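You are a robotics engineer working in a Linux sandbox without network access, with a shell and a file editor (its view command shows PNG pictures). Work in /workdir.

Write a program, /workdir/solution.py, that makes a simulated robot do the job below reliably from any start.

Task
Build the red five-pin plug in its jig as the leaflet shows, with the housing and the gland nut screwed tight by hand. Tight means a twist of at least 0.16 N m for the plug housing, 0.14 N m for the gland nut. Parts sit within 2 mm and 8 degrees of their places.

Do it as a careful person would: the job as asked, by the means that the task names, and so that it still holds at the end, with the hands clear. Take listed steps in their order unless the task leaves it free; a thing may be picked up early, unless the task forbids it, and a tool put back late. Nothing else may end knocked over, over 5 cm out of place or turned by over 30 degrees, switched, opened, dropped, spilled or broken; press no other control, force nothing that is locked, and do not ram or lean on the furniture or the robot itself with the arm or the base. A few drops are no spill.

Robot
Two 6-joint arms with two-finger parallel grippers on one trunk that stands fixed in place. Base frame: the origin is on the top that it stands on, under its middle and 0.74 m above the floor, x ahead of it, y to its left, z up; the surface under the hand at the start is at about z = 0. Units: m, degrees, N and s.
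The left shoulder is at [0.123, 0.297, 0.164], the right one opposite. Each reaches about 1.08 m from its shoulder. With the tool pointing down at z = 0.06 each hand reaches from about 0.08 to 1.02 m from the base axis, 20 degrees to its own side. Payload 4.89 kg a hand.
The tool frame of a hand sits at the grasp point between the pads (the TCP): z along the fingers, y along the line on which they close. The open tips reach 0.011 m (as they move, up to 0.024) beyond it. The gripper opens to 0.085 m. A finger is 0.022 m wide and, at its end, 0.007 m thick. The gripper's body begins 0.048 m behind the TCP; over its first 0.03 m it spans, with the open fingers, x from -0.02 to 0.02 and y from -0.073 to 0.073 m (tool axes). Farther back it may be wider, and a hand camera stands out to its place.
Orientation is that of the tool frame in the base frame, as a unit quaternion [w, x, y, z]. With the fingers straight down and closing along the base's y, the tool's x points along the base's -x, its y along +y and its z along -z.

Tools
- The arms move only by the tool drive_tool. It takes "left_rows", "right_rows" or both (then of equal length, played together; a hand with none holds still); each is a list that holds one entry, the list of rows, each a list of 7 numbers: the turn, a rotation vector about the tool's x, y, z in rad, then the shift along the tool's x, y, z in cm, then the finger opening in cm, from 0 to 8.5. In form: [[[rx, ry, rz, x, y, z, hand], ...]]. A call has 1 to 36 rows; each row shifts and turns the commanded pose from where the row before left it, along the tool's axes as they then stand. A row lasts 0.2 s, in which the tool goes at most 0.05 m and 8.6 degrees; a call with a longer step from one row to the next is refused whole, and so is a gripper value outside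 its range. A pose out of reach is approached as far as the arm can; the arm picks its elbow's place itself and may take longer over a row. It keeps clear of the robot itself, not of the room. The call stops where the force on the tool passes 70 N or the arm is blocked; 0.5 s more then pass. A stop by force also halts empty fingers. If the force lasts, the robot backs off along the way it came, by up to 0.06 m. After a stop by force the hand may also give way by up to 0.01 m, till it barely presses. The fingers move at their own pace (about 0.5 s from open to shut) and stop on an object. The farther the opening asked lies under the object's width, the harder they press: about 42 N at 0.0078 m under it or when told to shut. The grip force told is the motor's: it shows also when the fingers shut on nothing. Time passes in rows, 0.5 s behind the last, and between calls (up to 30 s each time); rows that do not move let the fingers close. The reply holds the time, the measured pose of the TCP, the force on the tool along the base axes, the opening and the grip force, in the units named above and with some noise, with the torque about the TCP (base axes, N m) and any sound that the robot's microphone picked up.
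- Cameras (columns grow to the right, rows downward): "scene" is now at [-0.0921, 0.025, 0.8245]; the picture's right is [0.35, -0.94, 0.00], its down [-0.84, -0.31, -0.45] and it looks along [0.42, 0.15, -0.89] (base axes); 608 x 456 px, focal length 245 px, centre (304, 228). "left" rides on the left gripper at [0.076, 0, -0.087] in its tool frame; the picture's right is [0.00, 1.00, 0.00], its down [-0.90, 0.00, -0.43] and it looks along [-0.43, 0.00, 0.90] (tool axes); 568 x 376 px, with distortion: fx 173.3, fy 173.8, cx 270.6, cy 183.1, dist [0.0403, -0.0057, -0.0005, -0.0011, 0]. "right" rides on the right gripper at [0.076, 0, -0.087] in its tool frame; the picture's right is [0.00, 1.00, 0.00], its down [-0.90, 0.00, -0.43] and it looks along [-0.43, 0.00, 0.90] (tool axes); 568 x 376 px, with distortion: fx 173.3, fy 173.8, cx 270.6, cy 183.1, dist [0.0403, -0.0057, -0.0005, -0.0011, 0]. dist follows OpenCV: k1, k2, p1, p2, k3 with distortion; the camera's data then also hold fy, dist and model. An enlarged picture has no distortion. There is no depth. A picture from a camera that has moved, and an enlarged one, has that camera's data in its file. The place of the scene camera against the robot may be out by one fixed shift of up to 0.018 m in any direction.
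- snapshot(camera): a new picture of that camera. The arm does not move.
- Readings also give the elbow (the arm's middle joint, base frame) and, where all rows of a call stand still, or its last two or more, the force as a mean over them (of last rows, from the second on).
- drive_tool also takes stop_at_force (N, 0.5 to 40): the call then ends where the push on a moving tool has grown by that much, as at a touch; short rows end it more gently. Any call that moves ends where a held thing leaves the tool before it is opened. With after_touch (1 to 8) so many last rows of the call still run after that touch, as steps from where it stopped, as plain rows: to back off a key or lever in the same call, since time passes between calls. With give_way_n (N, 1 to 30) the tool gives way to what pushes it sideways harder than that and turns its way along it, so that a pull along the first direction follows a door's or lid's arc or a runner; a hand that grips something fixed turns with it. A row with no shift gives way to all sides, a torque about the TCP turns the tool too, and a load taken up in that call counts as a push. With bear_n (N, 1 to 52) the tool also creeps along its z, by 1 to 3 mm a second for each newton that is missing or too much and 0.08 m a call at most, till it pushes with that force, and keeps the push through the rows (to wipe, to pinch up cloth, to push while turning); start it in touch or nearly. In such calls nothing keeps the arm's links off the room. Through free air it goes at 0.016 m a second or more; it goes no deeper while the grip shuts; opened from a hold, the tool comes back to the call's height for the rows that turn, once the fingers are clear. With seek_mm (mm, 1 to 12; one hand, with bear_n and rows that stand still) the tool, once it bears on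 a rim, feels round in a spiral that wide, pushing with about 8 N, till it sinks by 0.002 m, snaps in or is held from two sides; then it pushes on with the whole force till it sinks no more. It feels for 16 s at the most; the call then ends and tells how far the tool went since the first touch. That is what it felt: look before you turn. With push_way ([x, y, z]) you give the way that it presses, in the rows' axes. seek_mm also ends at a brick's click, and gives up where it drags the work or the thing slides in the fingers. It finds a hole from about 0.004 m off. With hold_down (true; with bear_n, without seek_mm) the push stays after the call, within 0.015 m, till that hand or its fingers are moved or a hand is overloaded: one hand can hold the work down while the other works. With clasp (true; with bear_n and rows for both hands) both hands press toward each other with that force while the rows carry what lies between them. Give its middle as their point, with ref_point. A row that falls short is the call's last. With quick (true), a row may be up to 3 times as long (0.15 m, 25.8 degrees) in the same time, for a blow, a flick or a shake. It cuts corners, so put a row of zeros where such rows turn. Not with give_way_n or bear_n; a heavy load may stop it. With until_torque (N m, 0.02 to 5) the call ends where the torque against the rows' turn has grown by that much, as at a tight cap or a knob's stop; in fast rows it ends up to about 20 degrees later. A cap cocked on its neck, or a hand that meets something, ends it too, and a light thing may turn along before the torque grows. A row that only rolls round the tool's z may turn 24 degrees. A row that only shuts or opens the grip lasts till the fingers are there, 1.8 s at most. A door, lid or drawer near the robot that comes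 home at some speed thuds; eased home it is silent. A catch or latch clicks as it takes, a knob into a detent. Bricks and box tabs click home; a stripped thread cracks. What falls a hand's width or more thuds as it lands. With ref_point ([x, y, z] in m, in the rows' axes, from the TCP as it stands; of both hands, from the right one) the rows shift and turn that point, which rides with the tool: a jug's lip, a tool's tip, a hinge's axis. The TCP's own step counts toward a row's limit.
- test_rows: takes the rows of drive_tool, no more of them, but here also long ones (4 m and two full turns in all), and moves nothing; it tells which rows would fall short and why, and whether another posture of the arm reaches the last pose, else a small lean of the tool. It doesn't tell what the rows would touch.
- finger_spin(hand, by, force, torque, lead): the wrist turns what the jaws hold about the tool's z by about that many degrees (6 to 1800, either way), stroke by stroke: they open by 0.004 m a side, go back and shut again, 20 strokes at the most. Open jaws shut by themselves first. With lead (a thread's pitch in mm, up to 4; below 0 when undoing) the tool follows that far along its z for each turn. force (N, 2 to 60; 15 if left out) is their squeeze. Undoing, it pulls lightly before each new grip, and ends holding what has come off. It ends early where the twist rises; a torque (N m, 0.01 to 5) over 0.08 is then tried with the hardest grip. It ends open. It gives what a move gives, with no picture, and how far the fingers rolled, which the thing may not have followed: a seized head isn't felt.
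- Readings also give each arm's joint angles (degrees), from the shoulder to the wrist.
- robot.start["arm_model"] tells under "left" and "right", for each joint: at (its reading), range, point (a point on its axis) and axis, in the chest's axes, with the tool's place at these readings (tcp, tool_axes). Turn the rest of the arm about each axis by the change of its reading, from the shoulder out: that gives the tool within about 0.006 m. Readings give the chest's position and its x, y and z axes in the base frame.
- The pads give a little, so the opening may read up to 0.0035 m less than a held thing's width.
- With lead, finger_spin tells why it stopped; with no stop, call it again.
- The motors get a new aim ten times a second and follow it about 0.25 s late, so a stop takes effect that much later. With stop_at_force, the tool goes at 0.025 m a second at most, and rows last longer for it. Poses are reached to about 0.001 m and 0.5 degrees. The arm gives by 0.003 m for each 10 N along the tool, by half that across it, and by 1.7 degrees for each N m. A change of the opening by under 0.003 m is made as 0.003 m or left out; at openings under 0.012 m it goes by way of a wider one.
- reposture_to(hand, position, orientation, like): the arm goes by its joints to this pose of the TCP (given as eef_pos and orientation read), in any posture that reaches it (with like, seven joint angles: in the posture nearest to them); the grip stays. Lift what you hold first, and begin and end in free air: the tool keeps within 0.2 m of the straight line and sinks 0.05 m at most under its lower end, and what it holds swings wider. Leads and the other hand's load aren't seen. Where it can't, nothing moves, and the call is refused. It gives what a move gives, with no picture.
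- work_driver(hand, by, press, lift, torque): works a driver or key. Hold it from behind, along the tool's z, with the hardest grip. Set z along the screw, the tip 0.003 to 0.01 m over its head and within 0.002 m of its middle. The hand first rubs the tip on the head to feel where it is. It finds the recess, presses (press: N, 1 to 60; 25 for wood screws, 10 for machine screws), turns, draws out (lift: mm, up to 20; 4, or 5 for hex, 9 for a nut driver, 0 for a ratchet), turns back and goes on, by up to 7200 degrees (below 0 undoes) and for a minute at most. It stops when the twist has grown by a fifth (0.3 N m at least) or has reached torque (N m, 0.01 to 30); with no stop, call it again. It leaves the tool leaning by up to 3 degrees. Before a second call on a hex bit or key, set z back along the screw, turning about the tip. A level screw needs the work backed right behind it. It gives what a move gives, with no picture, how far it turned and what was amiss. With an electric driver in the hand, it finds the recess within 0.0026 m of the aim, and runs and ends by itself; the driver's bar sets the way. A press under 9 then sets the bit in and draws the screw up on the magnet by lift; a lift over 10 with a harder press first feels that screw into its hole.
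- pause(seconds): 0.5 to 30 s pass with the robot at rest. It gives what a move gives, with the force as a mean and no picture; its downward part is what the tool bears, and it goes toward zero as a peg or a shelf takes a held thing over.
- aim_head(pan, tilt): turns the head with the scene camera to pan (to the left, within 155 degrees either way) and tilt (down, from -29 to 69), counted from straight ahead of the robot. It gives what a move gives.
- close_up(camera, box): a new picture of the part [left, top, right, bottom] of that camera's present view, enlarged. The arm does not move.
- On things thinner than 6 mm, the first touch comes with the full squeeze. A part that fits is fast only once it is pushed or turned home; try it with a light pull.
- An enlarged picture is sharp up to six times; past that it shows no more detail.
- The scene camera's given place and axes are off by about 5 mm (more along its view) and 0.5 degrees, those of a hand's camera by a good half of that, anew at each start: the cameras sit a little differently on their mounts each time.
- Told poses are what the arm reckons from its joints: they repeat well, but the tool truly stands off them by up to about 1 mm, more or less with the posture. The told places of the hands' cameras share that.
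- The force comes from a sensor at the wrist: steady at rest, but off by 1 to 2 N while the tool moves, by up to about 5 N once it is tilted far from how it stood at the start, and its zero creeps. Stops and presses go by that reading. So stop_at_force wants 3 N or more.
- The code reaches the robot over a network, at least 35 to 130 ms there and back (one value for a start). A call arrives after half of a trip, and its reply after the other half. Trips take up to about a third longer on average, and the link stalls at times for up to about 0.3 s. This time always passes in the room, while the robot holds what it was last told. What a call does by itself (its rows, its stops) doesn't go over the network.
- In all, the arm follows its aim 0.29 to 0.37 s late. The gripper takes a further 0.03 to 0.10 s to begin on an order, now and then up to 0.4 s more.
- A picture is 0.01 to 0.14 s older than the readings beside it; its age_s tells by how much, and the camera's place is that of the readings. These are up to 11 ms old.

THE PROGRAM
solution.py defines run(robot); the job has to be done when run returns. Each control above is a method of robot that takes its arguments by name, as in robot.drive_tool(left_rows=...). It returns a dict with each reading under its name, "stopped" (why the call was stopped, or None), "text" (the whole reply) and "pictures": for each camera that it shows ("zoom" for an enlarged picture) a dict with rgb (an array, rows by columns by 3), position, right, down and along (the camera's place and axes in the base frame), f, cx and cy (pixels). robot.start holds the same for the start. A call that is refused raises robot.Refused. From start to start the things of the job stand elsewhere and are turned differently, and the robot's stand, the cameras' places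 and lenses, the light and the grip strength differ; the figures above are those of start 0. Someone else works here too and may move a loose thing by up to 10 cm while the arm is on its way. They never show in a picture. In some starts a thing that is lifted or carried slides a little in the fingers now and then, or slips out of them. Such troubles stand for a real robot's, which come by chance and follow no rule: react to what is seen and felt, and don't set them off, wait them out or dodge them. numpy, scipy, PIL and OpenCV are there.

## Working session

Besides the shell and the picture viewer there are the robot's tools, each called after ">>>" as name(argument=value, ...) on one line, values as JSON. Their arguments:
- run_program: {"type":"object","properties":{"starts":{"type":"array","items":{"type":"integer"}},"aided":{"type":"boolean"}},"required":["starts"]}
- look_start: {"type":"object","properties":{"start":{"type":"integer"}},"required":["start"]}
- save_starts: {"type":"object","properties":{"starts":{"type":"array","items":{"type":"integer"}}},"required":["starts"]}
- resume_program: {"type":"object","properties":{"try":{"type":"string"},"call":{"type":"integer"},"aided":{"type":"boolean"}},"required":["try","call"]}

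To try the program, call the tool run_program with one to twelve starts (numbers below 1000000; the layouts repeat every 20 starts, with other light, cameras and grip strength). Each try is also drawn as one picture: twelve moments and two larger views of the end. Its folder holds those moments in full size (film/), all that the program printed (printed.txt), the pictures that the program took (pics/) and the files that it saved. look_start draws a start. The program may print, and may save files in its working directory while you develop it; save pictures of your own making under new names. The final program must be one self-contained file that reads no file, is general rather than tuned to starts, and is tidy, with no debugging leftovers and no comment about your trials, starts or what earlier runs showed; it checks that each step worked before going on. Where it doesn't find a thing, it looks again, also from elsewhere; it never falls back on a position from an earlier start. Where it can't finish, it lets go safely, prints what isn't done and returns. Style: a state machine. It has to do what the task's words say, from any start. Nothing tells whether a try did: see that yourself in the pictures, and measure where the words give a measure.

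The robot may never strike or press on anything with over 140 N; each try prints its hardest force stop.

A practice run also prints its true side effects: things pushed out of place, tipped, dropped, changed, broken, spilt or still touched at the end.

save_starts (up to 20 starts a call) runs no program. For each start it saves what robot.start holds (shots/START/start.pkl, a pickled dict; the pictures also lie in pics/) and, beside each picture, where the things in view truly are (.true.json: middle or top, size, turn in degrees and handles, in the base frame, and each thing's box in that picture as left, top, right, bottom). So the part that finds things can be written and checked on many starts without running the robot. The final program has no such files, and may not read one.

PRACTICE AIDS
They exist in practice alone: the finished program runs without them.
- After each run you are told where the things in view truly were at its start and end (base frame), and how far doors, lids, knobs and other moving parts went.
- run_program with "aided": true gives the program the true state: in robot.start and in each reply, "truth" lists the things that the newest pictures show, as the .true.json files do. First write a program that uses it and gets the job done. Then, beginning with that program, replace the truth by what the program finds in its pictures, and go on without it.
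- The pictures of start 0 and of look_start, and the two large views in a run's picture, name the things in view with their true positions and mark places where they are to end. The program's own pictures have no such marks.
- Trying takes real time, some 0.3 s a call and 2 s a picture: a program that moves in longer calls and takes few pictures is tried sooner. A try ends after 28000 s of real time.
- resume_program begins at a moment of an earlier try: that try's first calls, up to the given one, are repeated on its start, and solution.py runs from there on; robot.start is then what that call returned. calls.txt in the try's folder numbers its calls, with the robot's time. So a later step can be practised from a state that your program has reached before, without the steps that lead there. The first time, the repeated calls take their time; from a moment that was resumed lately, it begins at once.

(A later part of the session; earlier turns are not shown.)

```bash
cd /workdir && sed -n 296,380p src/f_job.py; cat src/e_bench.py
```

```text
            return self.doubt()
        arm, shape = self.arm, target.shape
        if not self.travel(arm, self.hover(target.frame @ self.grasp, target.frame), opening=85):
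            return self.approach
        view = arm.look(apply(target.frame, shape.plain.middle), max(2 * shape.radius, shape.height, 45) + 35)
        self.bench.forget(target)
        rivals = [other for other in self.missing_shapes() if other.colour == shape.colour]
        seen = [new for new in self.bench.survey(view, rivals, self.jig) if new.shape is shape]
        if not seen:
            return self.search
        found = min(seen, key=lambda new: apart(new.frame, target.frame))
        spin = wrap(bearing(found.frame[:3, 0]) - bearing(target.frame[:3, 0]))
        if apart(found.frame, target.frame) > 5 or abs(spin) > 10:
            return self.approach
        self.target = found
        return self.pick

    def holds(self):
        return self.arm.gap > self.step.squeeze + 1.5

    def lower_onto(self, tool, on_floor):
        """Brings the open fingers round the part; where they come close to the floor, they feel for it."""
        arm = self.arm
        way = origin(tool) - origin(arm.aim)
        if not on_floor:
            return not arm.feel(way, 6, step=4) and arm.miss(tool) < 3
        if arm.feel(way - 6 * unit(way), 6, step=4):
            return False
        if arm.feel((6 + on_floor) * unit(way), 3, step=1.2):
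            return arm.tool[2, 3] < tool[2, 3] + 1.5 and arm.move(shift(*-unit(way)) @ arm.aim)
        return arm.miss(tool) < 3 + min(on_floor, 2)

    def take(self, tool, above, spare, on_floor):
        """Goes down from above and grips; backs out again unless the fingers shut on the part's width."""
        arm, step = self.arm, self.step
        self.count(self.choice, 8)
        arm.move_exactly(above, opening=step.width + spare, settle=2)
        if self.lower_onto(tool, on_floor) and abs(arm.grip(step.squeeze) - step.width) < 2.2:
            self.bench.forget(self.target)
            self.place = tool
            return True
        arm.grip(step.width + spare)
        arm.move(above)
        return False

    def pick(self):
        attempt = self.count("pick it up", 12)
        tool = self.target.frame @ self.grasp
        if self.take(tool, at_height(tool, self.arm.aim[2, 3]), 14, 7 * (self.step.tips < 2)):
            self.held = inverse(self.grasp)
            return self.carry
        return self.approach if attempt % 3 else self.doubt()

    # -------- recovering a part that has fallen

    def doubt(self):
        """Has the part that was aimed at looked at closely."""
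        self.bench.forget(self.target)
        self.leads = [apply(self.target.frame, self.step.shape.middle)]
        return self.examine

    def let_go_at(self, point):
        """Forgets where the present part is, but for a guess."""
        self.held, self.last_seen, self.fallen, self.viewpoints = None, point * [1, 1, 0], True, []
        self.bench.loose = [sighting for sighting in self.bench.loose if sighting.shape is not self.step.shape]

    def lost(self):
        print(f"{self.step.shape.name}: slipped out of the fingers")
        arm = self.arm
        arm.accept_pose()
        self.let_go_at((origin(self.place) + 2 * origin(arm.aim)) / 3)
        return self.inspect if apart(arm.aim, self.jig) < 60 else self.search

    def examine(self):
        """Looks from three sides at what may be the part, and finds how it lies."""
        self.count("make it out", 30)
        point, shape = self.leads.pop(0), self.step.shape
        size, height = max(2 * shape.radius, shape.height) + 60, max(100, self.assembly_top(self.arm) + 50 - point[2])
        arm = self.arms_for(point)[0]
        views = [self.view_of(arm, point, size, height, ahead, spin) for ahead, spin in ((0, 60), (100, 0), (0, -60))]
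        views = [view for view in views if view]
        found = fit_fallen(views, shape, point, self.assembly(arm)) if len(views) > 1 else Sighting(0, shape, None)
        if found.score < 1.5:
            return self.search
        middle = shift(*apply(found.frame, shape.middle))
# ---------------------------------------------------------------- the bench


def apart(one, other):
    return np.linalg.norm(origin(one)[:2] - origin(other)[:2])


class Bench:
    """What the pictures have shown of the work top: trays, the leaflet and the loose parts."""

    CELL, RIM, TRAY_FLOOR, HOLDER = 2.5, 14.0, 4.0, 28.0
    STATION = 470.0

    def __init__(self):
        x, y = np.mgrid[-50:800:self.CELL, -700:800:self.CELL]
        self.cells = np.dstack([x, y, np.zeros_like(x)])
        self.floor = np.zeros(x.shape, np.uint8)
        self.depth = np.zeros(x.shape)
        self.rims = self.leaflet = np.zeros((0, 3))
        self.loose = []

    def record(self, view):
        """Maps the mat, the trays with their rims, and the leaflet that stands behind them."""
        low, high = (view.colours_at(self.cells + height * UP) for height in (0, self.RIM))
        self.floor[np.isin(low, (LIGHT, RED, DARK)) & (self.floor == NOTHING)] = LIGHT
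        self.floor[np.isin(low, (BLUE, ORANGE)) & (low == high)] = BLUE
        self.floor[(low == MAT) | (high == MAT)] = MAT
        mat, tray = (cv2.morphologyEx(np.uint8(self.floor == kind), cv2.MORPH_OPEN, np.ones((3, 3))) for kind in (MAT, BLUE))
        self.rims = self.cells[tray & cv2.dilate(mat, np.ones((5, 5))) > 0] + self.RIM * UP
        paper = cv2.morphologyEx(np.uint8(self.floor == LIGHT), cv2.MORPH_CLOSE, np.ones((3, 3)))
        paper[self.cells[..., 0] < 300] = 0
        paper = cv2.morphologyEx(paper, cv2.MORPH_OPEN, np.ones((7, 61)), borderValue=0)
        self.depth = self.CELL * np.cumsum(np.maximum.accumulate(paper, axis=0), axis=0)
        depth = cv2.dilate(self.depth, np.ones((9, 13)))[::2, ::4]
        self.leaflet = (self.cells[::2, ::4] + 2.75 * depth[..., None] * UP)[(depth > 0) & (depth < 105)]

    def under(self, layer, points):
        index = np.round((points - self.cells[0, 0])[..., :2] / self.CELL).astype(int)
        index = np.clip(index, 0, np.array(layer.shape) - 1)
        return layer[index[..., 0], index[..., 1]]

    def floor_height(self, shape, frame):
        around = self.under(self.floor, origin(frame) + circle(shape.radius + 4, 0)[0])
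        return self.TRAY_FLOOR if (around == BLUE).sum() >= (around == MAT).sum() else 0.0

    def candidates(self, view, shape, jig):
        """Where a shape's colours show on this station's work top."""
        if isinstance(shape, Pin):
            found = [(score, frame) for score, frame in spot(view, shape.end, shift(z=self.TRAY_FLOOR))
                     if (self.under(self.floor, origin(frame) + circle(12, 0)[0]) == BLUE).mean() > 0.3]
        else:
            found = [(score, at_height(frame, self.floor_height(shape, frame))) for score, frame in spot(view, shape, shift(z=2))]
        return [(score, frame) for score, frame in found if apart(frame, jig) > 45 and self.covers(origin(frame), jig)][:7]

    def covers(self, point, jig):
        """Whether a point is on this station, before the leaflet."""
        return abs(point[1] - jig[1, 3]) < self.STATION and self.under(self.depth, point) < 5

    def leads(self, view, shape, assembly):
        """Points where a part may lie in any attitude, on the work top or on the assembly; the likeliest first."""
        jig, top = assembly[0][1], max(frame[2, 3] + other.height for other, frame in assembly)
        known = [(other, frame) for score, other, frame in self.loose if score > 1.8 and (other is not shape or isinstance(shape, Pin))]
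        found = []
        for middle, breadth in patches(view, shape, assembly + known):
            low, high = (view.on_level(middle, height + min(shape.radius, shape.height / 2)) for height in (2, top))
            for point in (low, high) if apart(shift(*high), jig) < 35 else (low,):
                if self.covers(point, jig):
                    score, frame = match_fallen([view], shape, point, breadth / 3)[0]
                    found.append((score, shift(*apply(frame, shape.middle))))
        return [origin(frame) for score, frame in distinct(found, 8) if score > 0.45][:3]

    def free_spots(self, jig):
        """The points of the mat near the jig that are farthest from everything else."""
        room = self.CELL * cv2.distanceTransform(np.uint8(self.floor == MAT), cv2.DIST_L2, 5)[::4, ::4]
        cells = self.cells[::4, ::4]
        near = (room > 45) & (cells[..., 0] > 100) & (np.abs(cells - origin(jig))[..., :2] < [200, 330]).all(axis=-1)
        spots = distinct([(free, shift(*cell)) for free, cell in zip(room[near], cells[near])], 60)
        return [origin(frame) for _, frame in spots[:12]]

    def survey(self, view, shapes, jig):
        """Brings the list of loose parts up to date from a picture; returns what it showed."""
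        self.record(view)
        found = []
        for shape in shapes:
            for score, frame in self.candidates(view, shape, jig):
                frame, support = measure(view, shape, frame, 3.0)
                found.append(Sighting(score + 2 * support, shape, frame))
        unseen = [old for old in self.loose
                  if old.shape not in shapes or not view.sees(apply(old.frame, old.shape.shell)).all()]
        self.loose, shown, taken = [], [], np.zeros(view.colours.shape, bool)
        for new in sorted(unseen + found, key=lambda sighting: -sighting.score - 0.6 * np.log(sighting.shape.radius)):
            if new.score < 1.5 or any(apart(new.frame, old.frame) < max(new.shape.radius, old.shape.radius)
                                       for old in self.loose):
                continue
            if any(new is other for other in found):
                body = paint(view, new.shape, new.frame) > 0
                if (body & taken).sum() > 0.5 * body.sum():
                    continue
                taken |= body
                shown.append(new)
            self.loose.append(new)
        return shown

    def forget(self, sighting):
        self.loose = [other for other in self.loose if other is not sighting]

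    def ground(self, point, jig):
        """All that is not mat, away from a point: as high as the pin holder, and as the leaflet at the next stations."""
        cells, floor = self.cells[::5, ::5], self.floor[::5, ::5]
        distance = np.linalg.norm((cells - point)[..., :2], axis=-1)
        cells = cells[(floor != MAT) & (floor != NOTHING) & (distance > 50) & (distance < 350)] + self.HOLDER * UP
        fence = product(range(0, 800, 25), jig[1, 3] + np.array([-1, 1]) * (self.STATION + 100), range(0, 250, 40))
        return np.vstack([cells, list(fence)])

    def obstacles(self):
        return np.vstack([self.rims, self.leaflet, *(apply(frame, shape.shell) for _, shape, frame in self.loose)])
```

```bash
cd /workdir && cat src/c_vision.py
```

```text
# ---------------------------------------------------------------- vision

CAMERA = shift(76.0, 0.0, -86.3) @ turn(y=-25.46) @ turn(z=90.0)
Sighting = namedtuple("Sighting", "score shape frame")


class View:
    """An undistorted picture of a hand camera, with the hand's pose when it was taken."""

    def __init__(self, picture, tcp, gap, mount):
        self.rgb = cv2.GaussianBlur(picture["rgb"].astype(np.float32), (0, 0), 0.8)
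        self.size = np.array(self.rgb.shape[1::-1])
        self.focal = picture["f"]
        self.middle = np.array([picture["cx"], picture["cy"]]) - 0.5
        axes = np.array([picture["right"], picture["down"], picture["along"]]).T
        self.tool = pose(tcp, Rotation.from_matrix(axes @ CAMERA[:3, :3].T).as_matrix())
        self.hand = hand_boxes(gap)[:-2]
        self.set_mount(mount)
        self.colours = self.name_colours()
        for box in self.hand:
            self.fill(self.colours, apply(self.tool, np.maximum(list(product(*box.T)), [-99, -99, -60])), NOTHING)

    def set_mount(self, mount):
        self.camera = self.tool @ CAMERA @ nudge(mount)
        self.eye = origin(self.camera)

    def name_colours(self):
        red, green, blue = np.moveaxis(np.log(self.rgb + 4), -1, 0)
        warm, cool, level = red - green, blue - green, np.log(self.rgb.max(axis=2) + 4)
        colours = np.select(
            [(warm > 0.5) & (cool > -0.2), warm > 0.42, (warm > -0.12) & (cool < -0.36),
             cool > 0.24, warm < -0.2], [RED, ORANGE, BRASS, BLUE, MAT], NOTHING).astype(np.uint8)
        gain = np.array([0, 0, 0.45, 0.7, 0.42, 0.7])
        plain = colours == NOTHING
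        mat_level = np.median((level - gain[colours])[~plain]) if not plain.all() else np.log(110)
        colours[plain] = np.where(level[plain] < mat_level - 0.15, DARK, LIGHT)
        colours[plain & (warm < -0.11) & (cool < 0.03) & (abs(level - mat_level - 0.2) < 0.35)] = MAT
        colours[(level < mat_level - 1.0) | (colours == BLUE) & (level < mat_level - 0.05) & (cool < 0.48)] = DARK
        return colours

    def project(self, points):
        local = (points - self.eye) @ self.camera[:3, :3]
        return self.focal * local[..., :2] / np.maximum(local[..., 2:], 1.0) + self.middle

    def ray(self, pixels):
        pixels = (np.asarray(pixels, float) - self.middle) / self.focal
        return np.concatenate([pixels, np.ones_like(pixels[..., :1])], axis=-1) @ self.camera[:3, :3].T

    def on_level(self, pixels, height):
        ray = self.ray(pixels)
        return self.eye + ray * (height - self.eye[2]) / np.minimum(ray[..., 2:], -1e-3)

    def scale(self, point):
        """Pixels per mm at a point."""
        return self.focal / max((point - self.eye) @ self.camera[:3, 2], 1.0)

    def in_picture(self, points):
        pixels = self.project(points)
        return ((pixels > 2) & (pixels < self.size - 3)).all(axis=-1)

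    def colours_at(self, points):
        """The colour seen toward each point; NOTHING where it is out of the picture or seen too flatly."""
        pixels = np.clip(np.round(self.project(points)), 0, self.size - 1).astype(int)
        steep = unit(self.eye - points)[..., 2] > 0.55
        return np.where(self.in_picture(points) & steep, self.colours[pixels[..., 1], pixels[..., 0]], NOTHING)

    def fill(self, image, points, value):
        corners = np.clip(self.project(points), -4000, 4000)
        cv2.fillConvexPoly(image, cv2.convexHull(np.round(corners * 8).astype(np.int32)), value, shift=3)
        return image

    def hand_hides(self, points):
        eye = apply(inverse(self.tool), self.eye)
        rays = (apply(inverse(self.tool), points) - eye)[:, None, None] + 1e-9
        crossings = (self.hand - eye) / rays
        enters, leaves = crossings.min(axis=2).max(axis=2), crossings.max(axis=2).min(axis=2)
        return ((enters < leaves) & (enters > 0) & (enters < 1)).any(axis=1)

    def sees(self, points, blockers=()):
        """Which points lie in the picture, hidden neither by the hand nor by (shape, pose) blockers."""
        seen = self.in_picture(points) & ~self.hand_hides(points)
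        steps = np.r_[np.arange(0.5, 6, 0.7), np.arange(6, 90, 2.0)]
        for shape, frame in blockers:
            local, eye = apply(inverse(frame), points[seen]), apply(inverse(frame), self.eye)
            seen[seen] = ~shape.contains(local[:, None] + steps[:, None] * unit(eye - local)[:, None]).any(axis=1)
        return seen


class Edges:
    """The picture's edges that lie near the edges of a shape, searched across these."""

    def __init__(self, view, shape, frame, reach, blockers=()):
        points, tangents = shape.edges(apply(inverse(frame), view.eye))
        world = apply(frame, points)
        seen = view.sees(world, [(shape, frame), *blockers])
        self.view, self.points, self.scale = view, points[seen], view.scale(world.mean(axis=0))
        self.pixels = view.project(world[seen])
        along = unit(view.project(apply(frame, self.points + 0.05 * tangents[seen])) - self.pixels)
        self.across = along[:, ::-1] * [1, -1]
        self.offsets = self.strengths = np.zeros((0, 5))
        if seen.any():
            self.find_peaks(along, reach * self.scale + 3)

    def find_peaks(self, along, reach):
        steps = np.arange(-np.ceil(reach), np.ceil(reach) + 0.1, 0.5)
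        profile = 0
        for aside in (-1.2, 0, 1.2):
            grid = (self.pixels + aside * along)[:, None] + steps[:, None] * self.across[:, None]
            profile += cv2.remap(self.view.rgb, grid.astype(np.float32), None, cv2.INTER_CUBIC,
                                 borderMode=cv2.BORDER_REPLICATE) / 3
        slope = np.linalg.norm(profile[:, 3:] - profile[:, :-3], axis=2) / 1.5
        before, here, after = slope[:, :-2], slope[:, 1:-1], slope[:, 2:]
        peaks = np.where((here >= before) & (here > after), here, 0)
        offsets = steps[1:-4] + 0.75 + 0.25 * (before - after) / np.minimum(before - 2 * here + after, -1e-6)
        best = np.argsort(-peaks, axis=1)[:, :5]
        peaks = np.take_along_axis(peaks, best, 1)
        self.offsets = np.where(peaks > 0, np.take_along_axis(offsets, best, 1), 1e3)
        self.strengths = peaks ** 2 / (peaks ** 2 + 25)

    def moved(self, frame):
        """How far, in pixels, each edge point goes across its edge with the shape in `frame`."""
        return ((self.view.project(apply(frame, self.points)) - self.pixels) * self.across).sum(axis=1)

    def match(self, moved, slack):
        """For each point, the best edge near it: how well it fits and where it lies."""
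        width = max(0.8, slack * self.scale)
        fit = self.strengths * np.exp(-0.5 * ((moved[..., None] - self.offsets) / width) ** 2)
        if moved.ndim > 1:
            return fit.max(axis=-1), None
        rows, best = np.arange(len(moved)), fit.argmax(axis=1)
        return fit[rows, best], self.offsets[rows, best]


def fit_pose(views, shape, frame, freedom, blockers=(), pivot=None, tries=1500):
    """Fits a shape's edges to pictures. Returns its pose and the share of its edges found.

    `freedom` tells how far it may shift along and turn about the axes of `pivot`, which
    are the base's axes at the shape's middle unless given.
    """
    freedom = np.asarray(freedom, float)
    pivot = shift(*apply(frame, shape.middle)) if pivot is None else pivot
    rest, free = inverse(pivot) @ frame, np.flatnonzero(freedom)
    basis = np.eye(6)[free] * freedom
    random = np.random.default_rng(0)
    values, support = np.zeros(len(free)), 0.0

    def placed(values):
        return pivot @ nudge(values @ basis) @ rest

    arm = np.linalg.norm(apply(rest, shape.points), axis=1).mean()
    span = np.linalg.norm(freedom[:3]) + np.radians(np.linalg.norm(freedom[3:])) * arm
    for share in (1.0, 0.35, 0.12, 0.0):
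        found = [Edges(view, shape, placed(values), min(share * span, 8) + 0.5, blockers) for view in views]
        found = [edges for edges in found if len(edges.points) > 8]
        if not found:
            return frame, 0.0
        slopes = [np.array([edges.moved(placed(values + 0.01 * axis)) for axis in np.eye(len(free))]) * 100
                  for edges in found]
        slack = np.clip(share * span / 8, 0.15, 0.7)
        change = np.zeros(len(free))
        if share:
            trials = random.uniform(-share, share, (tries, len(free))) * random.uniform(0.3, 1, (tries, 1)) ** 0.5
            trials[0] = 0
            scores = 0
            for edges, slope in zip(found, slopes):
                some = random.permutation(len(edges.points))[:250]
                width = max(0.8, slack * edges.scale)
                apart = ((trials @ slope[:, some])[..., None] - edges.offsets[some]) / width
                scores += (edges.strengths[some] / (1 + apart ** 2)).max(axis=-1).sum(axis=1)
            change = trials[np.argmax(scores)]
        for _ in range(5):
            normal, pull = np.eye(len(free)) * 4.0, -4.0 * values
            for edges, slope in zip(found, slopes):
                weights, offsets = edges.match(change @ slope, slack)
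                weights = weights / max(1.0, 0.25 * edges.scale) ** 2
                normal += (slope * weights) @ slope.T
                pull += (slope * weights) @ offsets
            change = np.linalg.solve(normal, pull)
        values = values + change
        support = np.concatenate([edges.match(change @ slope, 0.2)[0] for edges, slope in zip(found, slopes)]).mean()
    return placed(values), float(support)


def best_turn(view, shape, frame, step):
    """Turns a keyed shape about its axis, in steps, to where its edges lie best on those of the picture."""
    def strength(turned):
        edges = Edges(view, shape, turned, 0.3)
        return edges.match(np.zeros(len(edges.points)), 0.25)[0].sum() / max(len(edges.points), 1)

    return max((frame @ turn(z=angle) for angle in np.arange(0, 360 if step == shape.SECTOR else shape.SECTOR, step)),
               key=strength)


def measure(view, shape, frame, reach):
    """Fits a resting shape that is within `reach` of `frame`, however it is turned about its axis."""
    frame, support = fit_pose([view], shape.plain, frame, [reach, reach, 0, 0, 0, 0], tries=500)
    if shape.keyed and tilt(frame) < 10:
        for step in (4, shape.SECTOR):
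            frame, support = fit_pose([view], shape, best_turn(view, shape, frame, step), [1, 1, 0, 0, 0, 4], tries=300)
    return frame, support


def paint(view, shape, frame):
    """The colours that a shape would show in a picture."""
    image = np.zeros(view.size[::-1], np.uint8)
    sections, eye = list(shape.sections()), apply(inverse(frame), view.eye)
    for points, colour in sections if eye[2] > shape.height / 2 else sections[::-1]:
        view.fill(image, apply(frame, points), colour)
    if eye[2] < 0 and len(shape.bore):
        view.fill(image, apply(frame, circle(*shape.bore[0], 20)[0]), SHADE)
    for rims in shape.openings():
        image[np.all([view.fill(np.zeros_like(image), apply(frame, rim), 1) for rim in rims], axis=0)] = NOTHING
    return image


def looks_like(colours, colour):
    """Brass that gleams may look light."""
    return np.isin(colours, (BRASS, LIGHT)) if colour == GLEAM else colours == colour


def match_colours(view, shape, frame, reach=0):
    """How well the colours in and around a shape's outline fit, at best within `reach` pixels; and where."""
    image = paint(view, shape, frame)
    band = int(np.clip(np.ceil(2.5 * view.scale(origin(frame))), 3, 15))
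    left, top, width, height = cv2.boundingRect(image)
    if min(width, height) < 3:
        return 0.0, np.zeros(2)
    pad = band + reach
    image = np.pad(image[top:top + height, left:left + width], band)
    seen = np.pad(view.colours, pad)[top:top + height + 2 * pad, left:left + width + 2 * pad]
    body = (image > 0).astype(np.uint8)
    around = (cv2.dilate(body, np.ones((2 * band + 1,) * 2)) - cv2.dilate(body, np.ones((3, 3)))).astype(np.float32)
    score, telling = 0, image[(image > 0) & (image != SHADE)]
    for colour in np.unique(telling):
        weights = (image == colour) / len(telling) - around / around.sum()
        score += cv2.matchTemplate(looks_like(seen, colour).astype(np.float32), weights.astype(np.float32), cv2.TM_CCORR)
    _, best, _, place = cv2.minMaxLoc(score)
    return best, np.array(place) - reach


def spot(view, shape, rest, least=0.35):
    """Places where a shape shows in a picture, resting as `rest` does at the base's origin: (score, pose)."""
    middle = apply(rest, shape.middle)
    cell = int(max(20, 1.5 * shape.radius * view.scale(view.on_level(view.size / 2, middle[2]))))
    found = []
    for row in range(0, view.size[1], cell):
        for column in range(0, view.size[0], cell):
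            patch = view.colours[row:row + cell, column:column + cell]
            if looks_like(patch, shape.colour).sum() < 12:
                continue
            pixel = np.array([column, row]) + np.array(patch.shape[::-1]) / 2
            for reach in (cell // 2 + 4, 4):
                score, offset = match_colours(view, shape, shift(*(view.on_level(pixel, middle[2]) - middle)) @ rest, reach)
                pixel = pixel + offset
                if score < 0.7 * least:
                    break
            if score >= least:
                found.append((score, shift(*(view.on_level(pixel, middle[2]) - middle)) @ rest))
    return distinct(found, shape.radius)


def distinct(found, apart):
    """The best of (score, pose) findings that lie close together, best first."""
    kept = []
    for score, frame in sorted(found, key=lambda finding: -finding[0]):
        if all(np.linalg.norm(origin(frame)[:2] - origin(other)[:2]) > apart for _, other in kept):
            kept.append((score, frame))
    return kept


def patches(view, shape, known):
    """Patches of a shape's colour and size that none of the known (shape, pose) accounts for: (middle, breadth)."""
    expected = np.zeros_like(view.colours)
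    for other, frame in known:
        image = paint(view, other, frame)
        expected[image > 0] = image[image > 0]
    mask = np.uint8(view.colours == shape.colour) > cv2.dilate(np.uint8(expected == shape.colour), np.ones((7, 7)))
    _, _, stats, middles = cv2.connectedComponentsWithStats(cv2.morphologyEx(np.uint8(mask), cv2.MORPH_OPEN, np.ones((2, 2))))
    scale = view.scale(view.on_level(view.size / 2, 0))
    return [(middle, max(width, height) / scale) for middle, (_, _, width, height, area) in zip(middles[1:], stats[1:])
            if 0.35 < area / (shape.radius * shape.height * scale ** 2) < 20]


def meeting_point(views, pixels, near):
    """Where the rays through the pixels meet; a single ray is cut at the height of `near`."""
    normal, pull = 1e-3 * np.outer(UP, UP), 1e-3 * near * UP
    for view, pixel in zip(views, pixels):
        ray = unit(view.ray(pixel))
        across = np.eye(3) - np.outer(ray, ray)
        normal, pull = normal + across, pull + across @ view.eye
    return np.linalg.solve(normal, pull)


def match_fallen(views, shape, near, reach):
    """The ways a shape may lie with its middle within `reach` of a point, by its colours: (score, pose), best first."""
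    body, found = shape.plain if shape.keyed else shape, []
    for attitude in shape.attitudes():
        middle, rest = near, attitude @ shift(*-shape.middle)
        for within in (reach, 1.5):
            scores, offsets = zip(*(match_colours(view, body, shift(*middle) @ rest, round(within * view.scale(near)))
                                    for view in views))
            middle = meeting_point(views, [view.project(middle) + offset for view, offset in zip(views, offsets)], near)
        found.append((np.mean(scores), shift(*middle) @ rest))
    return sorted(found, key=lambda finding: -finding[0])


def fit_fallen(views, shape, near, blockers):
    """Finds from several sides how a shape lies near a point, in whatever attitude."""
    body, fits = shape.plain if shape.keyed else shape, []
    for _, frame in match_fallen(views, shape, near, 25)[:16]:
        frame, support = fit_pose(views, body, frame, [2, 2, 3, 15, 15, 15], blockers, tries=600)
        fits.append((2 * support + np.mean([match_colours(view, body, frame)[0] for view in views]), frame))
    score, frame = max(fits, key=lambda fit: fit[0])
    if shape.reversible and tilt(frame) > 90:
        frame = frame @ shift(*2 * shape.middle) @ turn(x=180)
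    return Sighting(score, shape, frame)


def calibrate(views, jig):
    """Finds how a camera sits on its mount from pictures of the jig. Returns mount, jig and the misfit."""
    frames = [fit_pose([view], JIG, fit_pose([view], JIG, jig, [8, 8, 0, 0, 0, 3])[0], [2, 2, 4, 0, 0, 1])[0]
              for view in views]
    values = np.zeros(10)

    def jig_at(values):
        return shift(*values[6:9]) @ jig @ turn(z=values[9])

    def misfits(values):
        result = []
        for view, edges, (weights, offsets) in zip(views, found, matches):
            view.set_mount(values[:6])
            result.append(((edges.moved(jig_at(values)) - offsets) / edges.scale)[weights > 0.3])
        return np.concatenate([*result, values[:3] * 0.05, values[3:6] * 0.3, values[8:9]])

    for slack in (0.4, 0.3, 0.2):
        found = [Edges(view, JIG, frame, 1.0) for view, frame in zip(views, frames)]
        matches = [edges.match(np.zeros(len(edges.points)), slack) for edges in found]
        values = least_squares(misfits, values, loss="soft_l1", f_scale=0.1).x
        misfit = np.median(np.abs(misfits(values)))
        frames = [jig_at(values)] * len(views)
    return values[:6], frames[0], misfit
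```

```bash
cd /workdir && cat src/a_base.py src/b_shapes.py src/d_arm.py
```

```text
"""Builds the five-pin plug in its jig, with both arms and their hand cameras.

Lengths are in mm, angles in degrees, poses are 4x4 matrices in the base frame.
A part's frame has its origin in the middle of its foot, z along its axis and
x toward its key or its big hole.
"""
from collections import namedtuple
from dataclasses import dataclass
from itertools import product

import cv2
import numpy as np
from scipy.optimize import least_squares
from scipy.spatial.distance import cdist
from scipy.spatial.transform import Rotation

# ---------------------------------------------------------------- geometry

UP = np.array([0.0, 0.0, 1.0])
FINGERS_DOWN = np.diag([-1.0, 1.0, -1.0, 1.0])


def pose(position=(0, 0, 0), rotation=None):
    result = np.eye(4)
    result[:3, 3] = position
    if rotation is not None:
        result[:3, :3] = rotation
    return result


def shift(x=0.0, y=0.0, z=0.0):
    return pose((x, y, z))


def turn(x=0.0, y=0.0, z=0.0):
    return pose(rotation=Rotation.from_rotvec([x, y, z], degrees=True).as_matrix())


def nudge(values):
    """The pose made of three shifts and a rotation vector."""
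    return shift(*values[:3]) @ turn(*values[3:])


def inverse(frame):
    return np.linalg.inv(frame)


def apply(frame, points):
    return np.asarray(points, float) @ frame[:3, :3].T + frame[:3, 3]


def origin(frame):
    return frame[:3, 3].copy()


def rotation_vector(frame):
    return Rotation.from_matrix(frame[:3, :3]).as_rotvec(degrees=True)


def wrap(angle):
    return (angle + 180.0) % 360.0 - 180.0


def unit(vectors):
    return vectors / (np.linalg.norm(vectors, axis=-1, keepdims=True) + 1e-9)


def bearing(vector):
    return np.degrees(np.arctan2(vector[1], vector[0]))


def heading(tool):
    """The turn of a hand about the vertical; 0 when it closes along the base's y."""
    return wrap(bearing(tool[:3, 1]) - 90.0)


def tilt(frame):
    return np.degrees(np.arccos(np.clip(frame[2, 2], -1, 1)))


def standing(x, y, z, yaw=0.0):
    return shift(x, y, z) @ turn(z=yaw)


def pointing_down(x, y, z, yaw=0.0):
    return standing(x, y, z, yaw) @ FINGERS_DOWN


def between(start, end, share, spin=None):
    """A pose on the way from one hand pose to another, turning by `spin` about the vertical."""
    yaw = heading(start)
    spin = heading(end) - yaw if spin is None else spin
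    lean = turn(z=-yaw) @ pose(rotation=start[:3, :3])
    tip = rotation_vector(inverse(lean) @ turn(z=-heading(end)) @ end)
    place = origin(start) + share * (origin(end) - origin(start))
    return standing(*place, yaw + share * spin) @ lean @ turn(*(share * tip))


def at_height(frame, height):
    return shift(z=height - frame[2, 3]) @ frame


def finger_reach(gap):
    """How far the fingertips stand beyond the TCP; they swing on an arc."""
    return np.sqrt(57.5 ** 2 - (gap / 2 - 5.7) ** 2) - 33.0


def hand_boxes(gap):
    """Fingers, links, body, camera and wrist as opposite corners of boxes in the tool frame."""
    tip, half = finger_reach(gap), gap / 2
    finger = np.array([[(-11, half, tip - 14), (11, half + 8, tip)],
                       [(-12, half, tip - 34), (12, half + 17, tip - 14)],
                       [(-20, half, -48), (20, half + 32, tip - 34)]])
    body = [[(-30, -75, -100), (30, 75, -46)], [(30, -25, -130), (102, 25, -72)], [(-48, -48, -340), (48, 48, -100)]]
    return np.sort(np.concatenate([finger, finger * [1, -1, 1], body]), axis=1)


def lowest(tool, gap):
    """The height of a hand's lowest corner, with 5 mm to spare under its body."""
    boxes = hand_boxes(gap)
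    heights = tool[2, 3] + (boxes * tool[2, :3]).min(axis=1).sum(axis=1)
    return min(heights[:6].min(), heights[6:].min() - 5)


def clearance(tool, gap, points):
    """How far a hand keeps from the nearest of the points."""
    boxes = hand_boxes(gap)
    local = apply(inverse(tool), points)[:, None]
    outside = np.maximum(np.maximum(boxes[:, 0] - local, local - boxes[:, 1]), 0)
    return np.sqrt((outside ** 2).sum(axis=2).min(initial=1e6))


class Trouble(Exception):
    """A step cannot be finished."""


# ---------------------------------------------------------------- shapes

NOTHING, MAT, BLUE, ORANGE, RED, BRASS, DARK, LIGHT, GLEAM, SHADE = range(10)
HOLE_CIRCLE = 13.25
HOLE_SPOTS = HOLE_CIRCLE * np.array([[np.cos(a), np.sin(a)] for a in np.radians(72.0 * np.arange(5))])


def circle(radius, height, count=48, middle=(0.0, 0.0)):
    """Points on a level circle, and the tangents there."""
    angles = np.linspace(0, 2 * np.pi, count, endpoint=False)
    outward = np.c_[np.cos(angles), np.sin(angles), np.zeros(count)]
    return radius * outward + [*middle, height], np.cross(UP, outward)


def line(start, end, spacing=1.5):
    """Points on a straight line, and the tangents there."""
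    start, end = np.asarray(start, float), np.asarray(end, float)
    count = max(2, int(np.linalg.norm(end - start) / spacing))
    shares = (np.arange(count)[:, None] + 0.5) / count
    return start + shares * (end - start), np.tile(unit(end - start), (count, 1))


class Shape:
    """A turned part: its outside and its bore as (radius, height) from the foot up.

    `holes` are the radii of the five pin holes, `lines` further straight edges,
    and `top` is (height, colour) where the upper end has a colour of its own.
    `side` is the tilt at which it rests when it has fallen over; a `reversible`
    one is the same either way up.
    """

    SECTOR = 72

    def __init__(self, name, colour, outside, bore=(), holes=(), lines=(), top=None, side=90, reversible=False):
        self.name, self.colour, self.top, self.side, self.reversible = name, colour, top, side, reversible
        self.outside, self.bore = np.array(outside, float), np.array(bore, float).reshape(-1, 2)
        self.holes = list(zip(HOLE_SPOTS, holes))
        self.radius, self.height = self.outside.max(axis=0)
        self.middle = UP * (self.outside[0, 1] + self.height) / 2
        self.waist = self.outside[self.outside[:, 0] > self.radius - 0.3][[0, -1], 1]
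        self.keyed = bool(holes or lines)
        self.plain = Shape(name, colour, outside, bore, top=top) if self.keyed else self
        rims = [(r, z, (0, 0)) for r, z in (*self.outside, *self.bore)]
        under = self.bore[:, 1].max(initial=0.8)
        for middle, radius in self.holes:
            rims += [(radius, self.height - 0.8, middle), (radius + 0.75, self.height, middle), (radius, under, middle)]
        spacing = np.clip(self.radius / 12, 0.8, 2.5)
        edges = [circle(r, z, int(max(16, 2 * np.pi * r / spacing)), middle) for r, z, middle in rims]
        edges += [line(*ends) for ends in lines]
        self.points, self.tangents = (np.vstack(column) for column in zip(*edges))
        levels = np.linspace(0, self.height, int(self.height / 5) + 2)
        self.shell = np.vstack([circle(np.interp(z, *self.outside.T[::-1]), z, int(self.radius) + 8)[0] for z in levels]
                               + [circle(self.radius / 3, self.height, 8)[0]] * int(self.height > 10))

    def contains(self, points, skin=0.25):
        x, y, z = np.moveaxis(points, -1, 0)
        distance = np.hypot(x, y)
        inside = (z > skin) & (z < self.height - skin)
        for level in (z - skin, z + skin):
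            inside &= distance < np.interp(level, self.outside[:, 1], self.outside[:, 0]) - skin / 2
            if len(self.bore):
                inside &= distance > np.interp(level, self.bore[:, 1], self.bore[:, 0]) + skin / 2
        for middle, radius in self.holes:
            inside &= np.hypot(x - middle[0], y - middle[1]) > radius + skin + np.maximum(0, z - self.height + 0.8)
        return inside

    def edges(self, eye):
        """Points and tangents of all edges, with the outlines of the walls as seen from `eye`."""
        edges = [(self.points, self.tangents)]
        for (r0, z0), (r1, z1) in zip(self.outside, self.outside[1:]):
            if z1 - z0 < 4:
                continue
            cosine = (r0 + (r1 - r0) / (z1 - z0) * (eye[2] - z0)) / max(np.hypot(*eye[:2]), 1e-6)
            if abs(cosine) < 0.95:
                for angle in np.radians(bearing(eye)) + np.array([-1, 1]) * np.arccos(cosine):
                    c, s = np.cos(angle), np.sin(angle)
                    edges.append(line((r0 * c, r0 * s, z0), (r1 * c, r1 * s, z1), 2.0))
        return (np.vstack(column) for column in zip(*edges))

    def sections(self):
        """Convex pieces as (points, colour), from the foot up."""
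        for (r0, z0), (r1, z1) in zip(self.outside, self.outside[1:]):
            colour = self.top[1] if self.top and z0 >= self.top[0] else self.colour
            yield np.vstack([circle(r0, z0, 20)[0], circle(r1, z1, 20)[0]]), colour

    def resting(self, slope):
        """Its pose on a floor, tilted by `slope` about y, with its middle over the origin."""
        frame = turn(y=slope) @ shift(*-self.middle)
        return shift(z=-apply(frame, self.points)[:, 2].min()) @ frame

    def attitudes(self):
        """Turns that sample all the ways in which it may have fallen."""
        return [turn(z=yaw) @ turn(y=slope) for slope in range(0, 91 if self.reversible else 181, 30)
                for yaw in np.linspace(0, 360, max(1, round(12 * np.sin(np.radians(slope)))), endpoint=False)]

    def openings(self):
        """For each through hole, the circles that one has to look through."""
        if len(self.bore):
            yield [circle(r, z, 20)[0] for r, z in self.bore]
        for middle, radius in self.holes:
            yield [circle(radius, z, 12, middle)[0] for z in (0, self.height)]


class Jig(Shape):
    """The jig; its frame is that of the shroud seated in it."""

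    SECTOR = 90
    PLATE = 52.0
    FLOOR = 12.0
    SLOT = 4.1

    def __init__(self):
        self.corners = self.PLATE * np.array([[1, 1, 0], [-1, 1, 0], [-1, -1, 0], [1, -1, 0]]) - 0.8 * UP
        sides = [(0.93 * a + 0.07 * b, 0.07 * a + 0.93 * b) for a, b in zip(self.corners, np.roll(self.corners, 1, 0))]
        slot = [((30, y, z), (37, y, z)) for y in (-self.SLOT, self.SLOT) for z in (0, 13)]
        super().__init__("jig", LIGHT, [(38, 0), (38, 13), (37, 14)], [(28.5, 0), (28.5, 13), (29.5, 14)],
                         lines=sides + slot)
        x, y = self.points[:, :2].T
        keep = (x < 0) | (x > 40) | (np.abs(y) > self.SLOT - 0.1)
        self.points, self.tangents = self.points[keep], self.tangents[keep]
        plate = [(x, y, -2) for x, y in product(np.linspace(-self.PLATE, self.PLATE, 14), repeat=2)]
        self.shell = np.vstack([self.shell, self.points[::2], plate])

    def contains(self, points, skin=0.25):
        return super().contains(points, skin) & ((points[..., 0] < 0) | (np.abs(points[..., 1]) > self.SLOT + skin))

    def sections(self):
        yield np.vstack([self.corners, self.corners - 6 * UP]), LIGHT

    def openings(self):
        return []


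class Pin(Shape):
    """A pin; in its holder only the head shows well, and only the end of that looks like brass."""

    def __init__(self, name, head, shaft, bore):
        top, bore = [(head, 49), (head, 65.8), (head - 1.15, 67)], [(0, 56.5), (bore, 56.5), (bore, 67)]
        super().__init__(name, BRASS, [(shaft - 1.0, 0), (shaft, 2), (shaft, 49), *top], bore, side=88)
        self.plain = Shape(name, BRASS, top, bore)
        self.end = Shape(name, GLEAM, [(head, 66), (head, 67)])

    def attitudes(self):
        return [turn(z=yaw) @ turn(y=slope) for slope, yaw in product((70, 88, 106), range(0, 360, 8))]


LABEL = [((x, -4.3, 53), (x, 4.3, 53)) for x in (19.3, 22.3)]
JIG = Jig()
SHROUD = Shape("shroud", RED, [(28, 0), (28, 36.2), (27.3, 37), (24.6, 37), (24.8, 51.8), (23.7, 53)],
               [(25.2, 0), (25.2, 35), (0, 35)], holes=(4.0, 2.95, 2.95, 2.95, 2.95), lines=LABEL, top=(37, LIGHT), side=102)
GASKET = Shape("gasket", DARK, [(28.5, 1.8), (28.5, 5.5)], [(24.95, 1.8), (24.95, 5.5)], reversible=True)
EARTH_PIN = Pin("earth pin", 5.55, 3.5, 3.5)
THIN_PIN = Pin("thin pin", 4.35, 2.5, 2.3)
RETAINER = Shape("retainer", DARK, [(22, 0), (22.6, 0.8), (22.6, 10.2), (22, 11)], holes=(6.25, 5.1, 5.1, 5.1, 5.1),
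                 reversible=True)
HOUSING = Shape("housing", RED, [(28.4, 0), (28.4, 31.2), (17.4, 52), (17.4, 54.5), (14.2, 56), (14.2, 62), (13.5, 63)],
                [(25, 0), (25, 30), (6.8, 50.6), (6.8, 54.5), (10.75, 54.5), (10.75, 62.2), (11.6, 63)], side=115)
SEAL = Shape("cable seal", DARK, [(10.3, 0.6), (10.3, 17.1), (9.8, 18)], [(5.45, 1), (5.45, 17), (6.7, 18)], reversible=True)
RING = Shape("clamp ring", LIGHT, [(13.2, 0.5), (13.1, 12)], [(10.7, 0.6), (10.6, 11.3), (11.4, 12)], reversible=True)
NUT = Shape("gland nut", LIGHT, [(18.5, 0.4), (18.4, 22), (15.6, 25)], [(14.2, 0), (14.2, 20.8), (6.95, 20.8), (6.95, 25)])


# ---------------------------------------------------------------- arms


class Arm:
    """One arm with its gripper and its camera."""

    KEEP_OFF = 275.0

    def __init__(self, robot, side):
        self.robot, self.side = robot, side
        self.sign = 1 if side == "left" else -1
        self.reply = robot.start
        self.lens = robot.start["pictures"][side]
        self.foot = 1000 * np.array(robot.start["arm_model"][side]["point"][0][:2])
        self.mount, self.jig = np.zeros(6), None
        self.opening = min(85.0, self.gap)
        self.aim = self.winding = None
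        self.accept_pose()

    def reading(self, name):
        return np.asarray(self.reply[f"{self.side}_{name}"], float)

    @property
    def tool(self):
        w, x, y, z = self.reading("orientation")
        return pose(self.reading("eef_pos") * 1000, Rotation.from_quat([x, y, z, w]).as_matrix())

    @property
    def gap(self):
        return float(self.reading("finger_gap")) * 1000

    @property
    def yaw(self):
        """The commanded heading, counted on as far as the wrist is wound."""
        return self.winding + wrap(heading(self.aim) - self.winding)

    def miss(self, target):
        """How far the hand stands off a pose, counting a degree as 1.6 mm."""
        error = inverse(target) @ self.tool
        return max(np.linalg.norm(origin(error)), 1.6 * np.linalg.norm(rotation_vector(error)))

    def accept_pose(self):
        """Takes the measured pose as the commanded one, with the wrist's winding."""
        self.aim = self.tool
        joints = self.reading("joint angles")
        self.winding = self.sign * (joints[-1] - joints[0])

    def room(self, tool, gap, points):
        """How far the hand and the wrist's three housings keep from the points, and these from the work top."""
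        last = apply(tool, -242 * UP)
        away = last[:2] - self.foot
        offset = np.degrees(np.arcsin(min(134 / np.linalg.norm(away), 1)))
        across = turn(z=bearing(away) + self.sign * offset)[:3, 1]
        second = last + 100 * unit(np.cross(across, tool[:3, 2]))
        wrist = np.array([last, second, second + self.sign * 127 * across])
        return min(clearance(tool, gap, points), cdist(wrist, points).min(initial=wrist[:, 2].min()) - 70)

    def rows_to(self, target, step, swing):
        """Rows along a straight line that never wind the wrist through its stop."""
        start, yaw = self.aim, self.yaw
        spin = heading(target) - yaw
        spin = wrap(spin) if abs(wrap(spin)) < 3 else spin
        tip = np.linalg.norm(rotation_vector(inverse(turn(z=spin) @ start) @ target))
        count = int(np.ceil(max(np.linalg.norm(origin(target) - origin(start)) / step, (abs(spin) + tip) / swing, 1)))
        rows = []
        for share in np.arange(1, count + 1) / count:
            change = inverse(self.aim) @ between(start, target, share, spin)
            angles = np.round(np.radians(rotation_vector(change)), 3)
            travel = np.round(origin(change), 1)
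            self.aim = self.aim @ shift(*travel) @ turn(*np.degrees(angles))
            rows.append([*map(float, angles), *map(float, travel / 10), self.opening / 10])
        self.winding = yaw + spin
        return rows

    def way_round(self, start, end):
        """Poses from `start` to `end` that keep away from the arm's own foot."""
        poses = [between(start, end, share) for share in np.linspace(0, 1, 4)]
        aways = [origin(frame)[:2] - self.foot for frame in poses]
        pushes = [unit(away) * max(0.0, self.KEEP_OFF - np.linalg.norm(away)) for away in aways]
        return [start, *(shift(*push) @ frame for push, frame in zip(pushes, poses) if np.any(pushes)), end]

    def can_reach(self, targets):
        now = self.aim, self.winding
        rows = [row for target in targets for row in self.rows_to(target, 500, 120)]
        self.aim, self.winding = now
        return "fall short" not in self.robot.test_rows(**{f"{self.side}_rows": [rows]})["text"]

    def rest_rows(self, count):
        return [[0.0] * 6 + [self.opening / 10] for _ in range(count)]

    def drive(self, rows, **options):
        for first in range(0, len(rows), 36):
            self.reply = self.robot.drive_tool(**{f"{self.side}_rows": [rows[first:first + 36]]}, **options)
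            if self.reply["stopped"]:
                return False
        return True

    def move(self, *targets, opening=None, step=35.0, swing=8.0, settle=1):
        """Moves through the poses; tells whether the hand got to the last one."""
        if opening is not None:
            self.opening = float(np.clip(opening, 0, 85))
        rows = [row for target in targets for row in self.rows_to(target, step, swing)]
        if not self.drive(rows + self.rest_rows(settle)) or self.miss(self.aim) > 5:
            self.accept_pose()
            return False
        self.aim = between(self.aim, self.tool, 0.6, wrap(heading(self.tool) - heading(self.aim)))
        return True

    def move_exactly(self, target, **options):
        """Moves to a pose, and corrects what it misses by."""
        for _ in range(3):
            if not self.move(target, **options):
                return False
            if self.miss(target) < 0.8:
                break
        return True

    def feel(self, way, force, step=2.0):
        """Moves by `way` until the hand meets something; tells whether it did."""
        start = self.aim
        if self.drive(self.rows_to(shift(*way) @ start, step, 8.0), stop_at_force=force):
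            return False
        direction = unit(np.asarray(way, float))
        self.aim = shift(*(direction * (direction @ (origin(self.tool) - origin(start))))) @ start
        return True

    def grip(self, opening):
        self.opening = float(np.clip(opening, 0, 85))
        self.drive(self.rest_rows(1))
        return self.gap

    def seek(self, reach, force):
        """Feels round with the held part until it sinks in, and pushes it home."""
        self.drive(self.rest_rows(2), bear_n=force, seek_mm=reach, push_way=[*map(float, -self.aim[2, :3])])
        self.accept_pose()

    def spin(self, angle, lead, torque):
        """Screws the part between the fingers; tells whether the twist rose to `torque`."""
        self.reply = self.robot.finger_spin(hand=self.side, by=angle, force=15, torque=torque, lead=lead)
        self.accept_pose()
        return "rose to the torque" in (self.reply["stopped"] or "")

    def look(self, point, size):
        """An enlarged picture that shows `size` mm around a point."""
        lens = self.lens
        x, y, depth = apply(inverse(self.tool @ CAMERA @ nudge(self.mount)), point)
        height, width = lens["rgb"].shape[:2]
        depth = max(depth, 30.0)
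        half = np.array([width, height]) * np.clip(lens["f"] * size / depth / height, 1 / 6, 1) / 2
        middle = lens["f"] * np.array([x, y]) / depth + [lens["cx"], lens["cy"]]
        middle = np.clip(middle, half, [width, height] - half)
        box = [int(round(value)) for value in (*(middle - half), *(middle + half))]
        picture = self.robot.close_up(camera=self.side, box=box)["pictures"]["zoom"]
        return View(picture, origin(self.tool), self.gap, self.mount)
```

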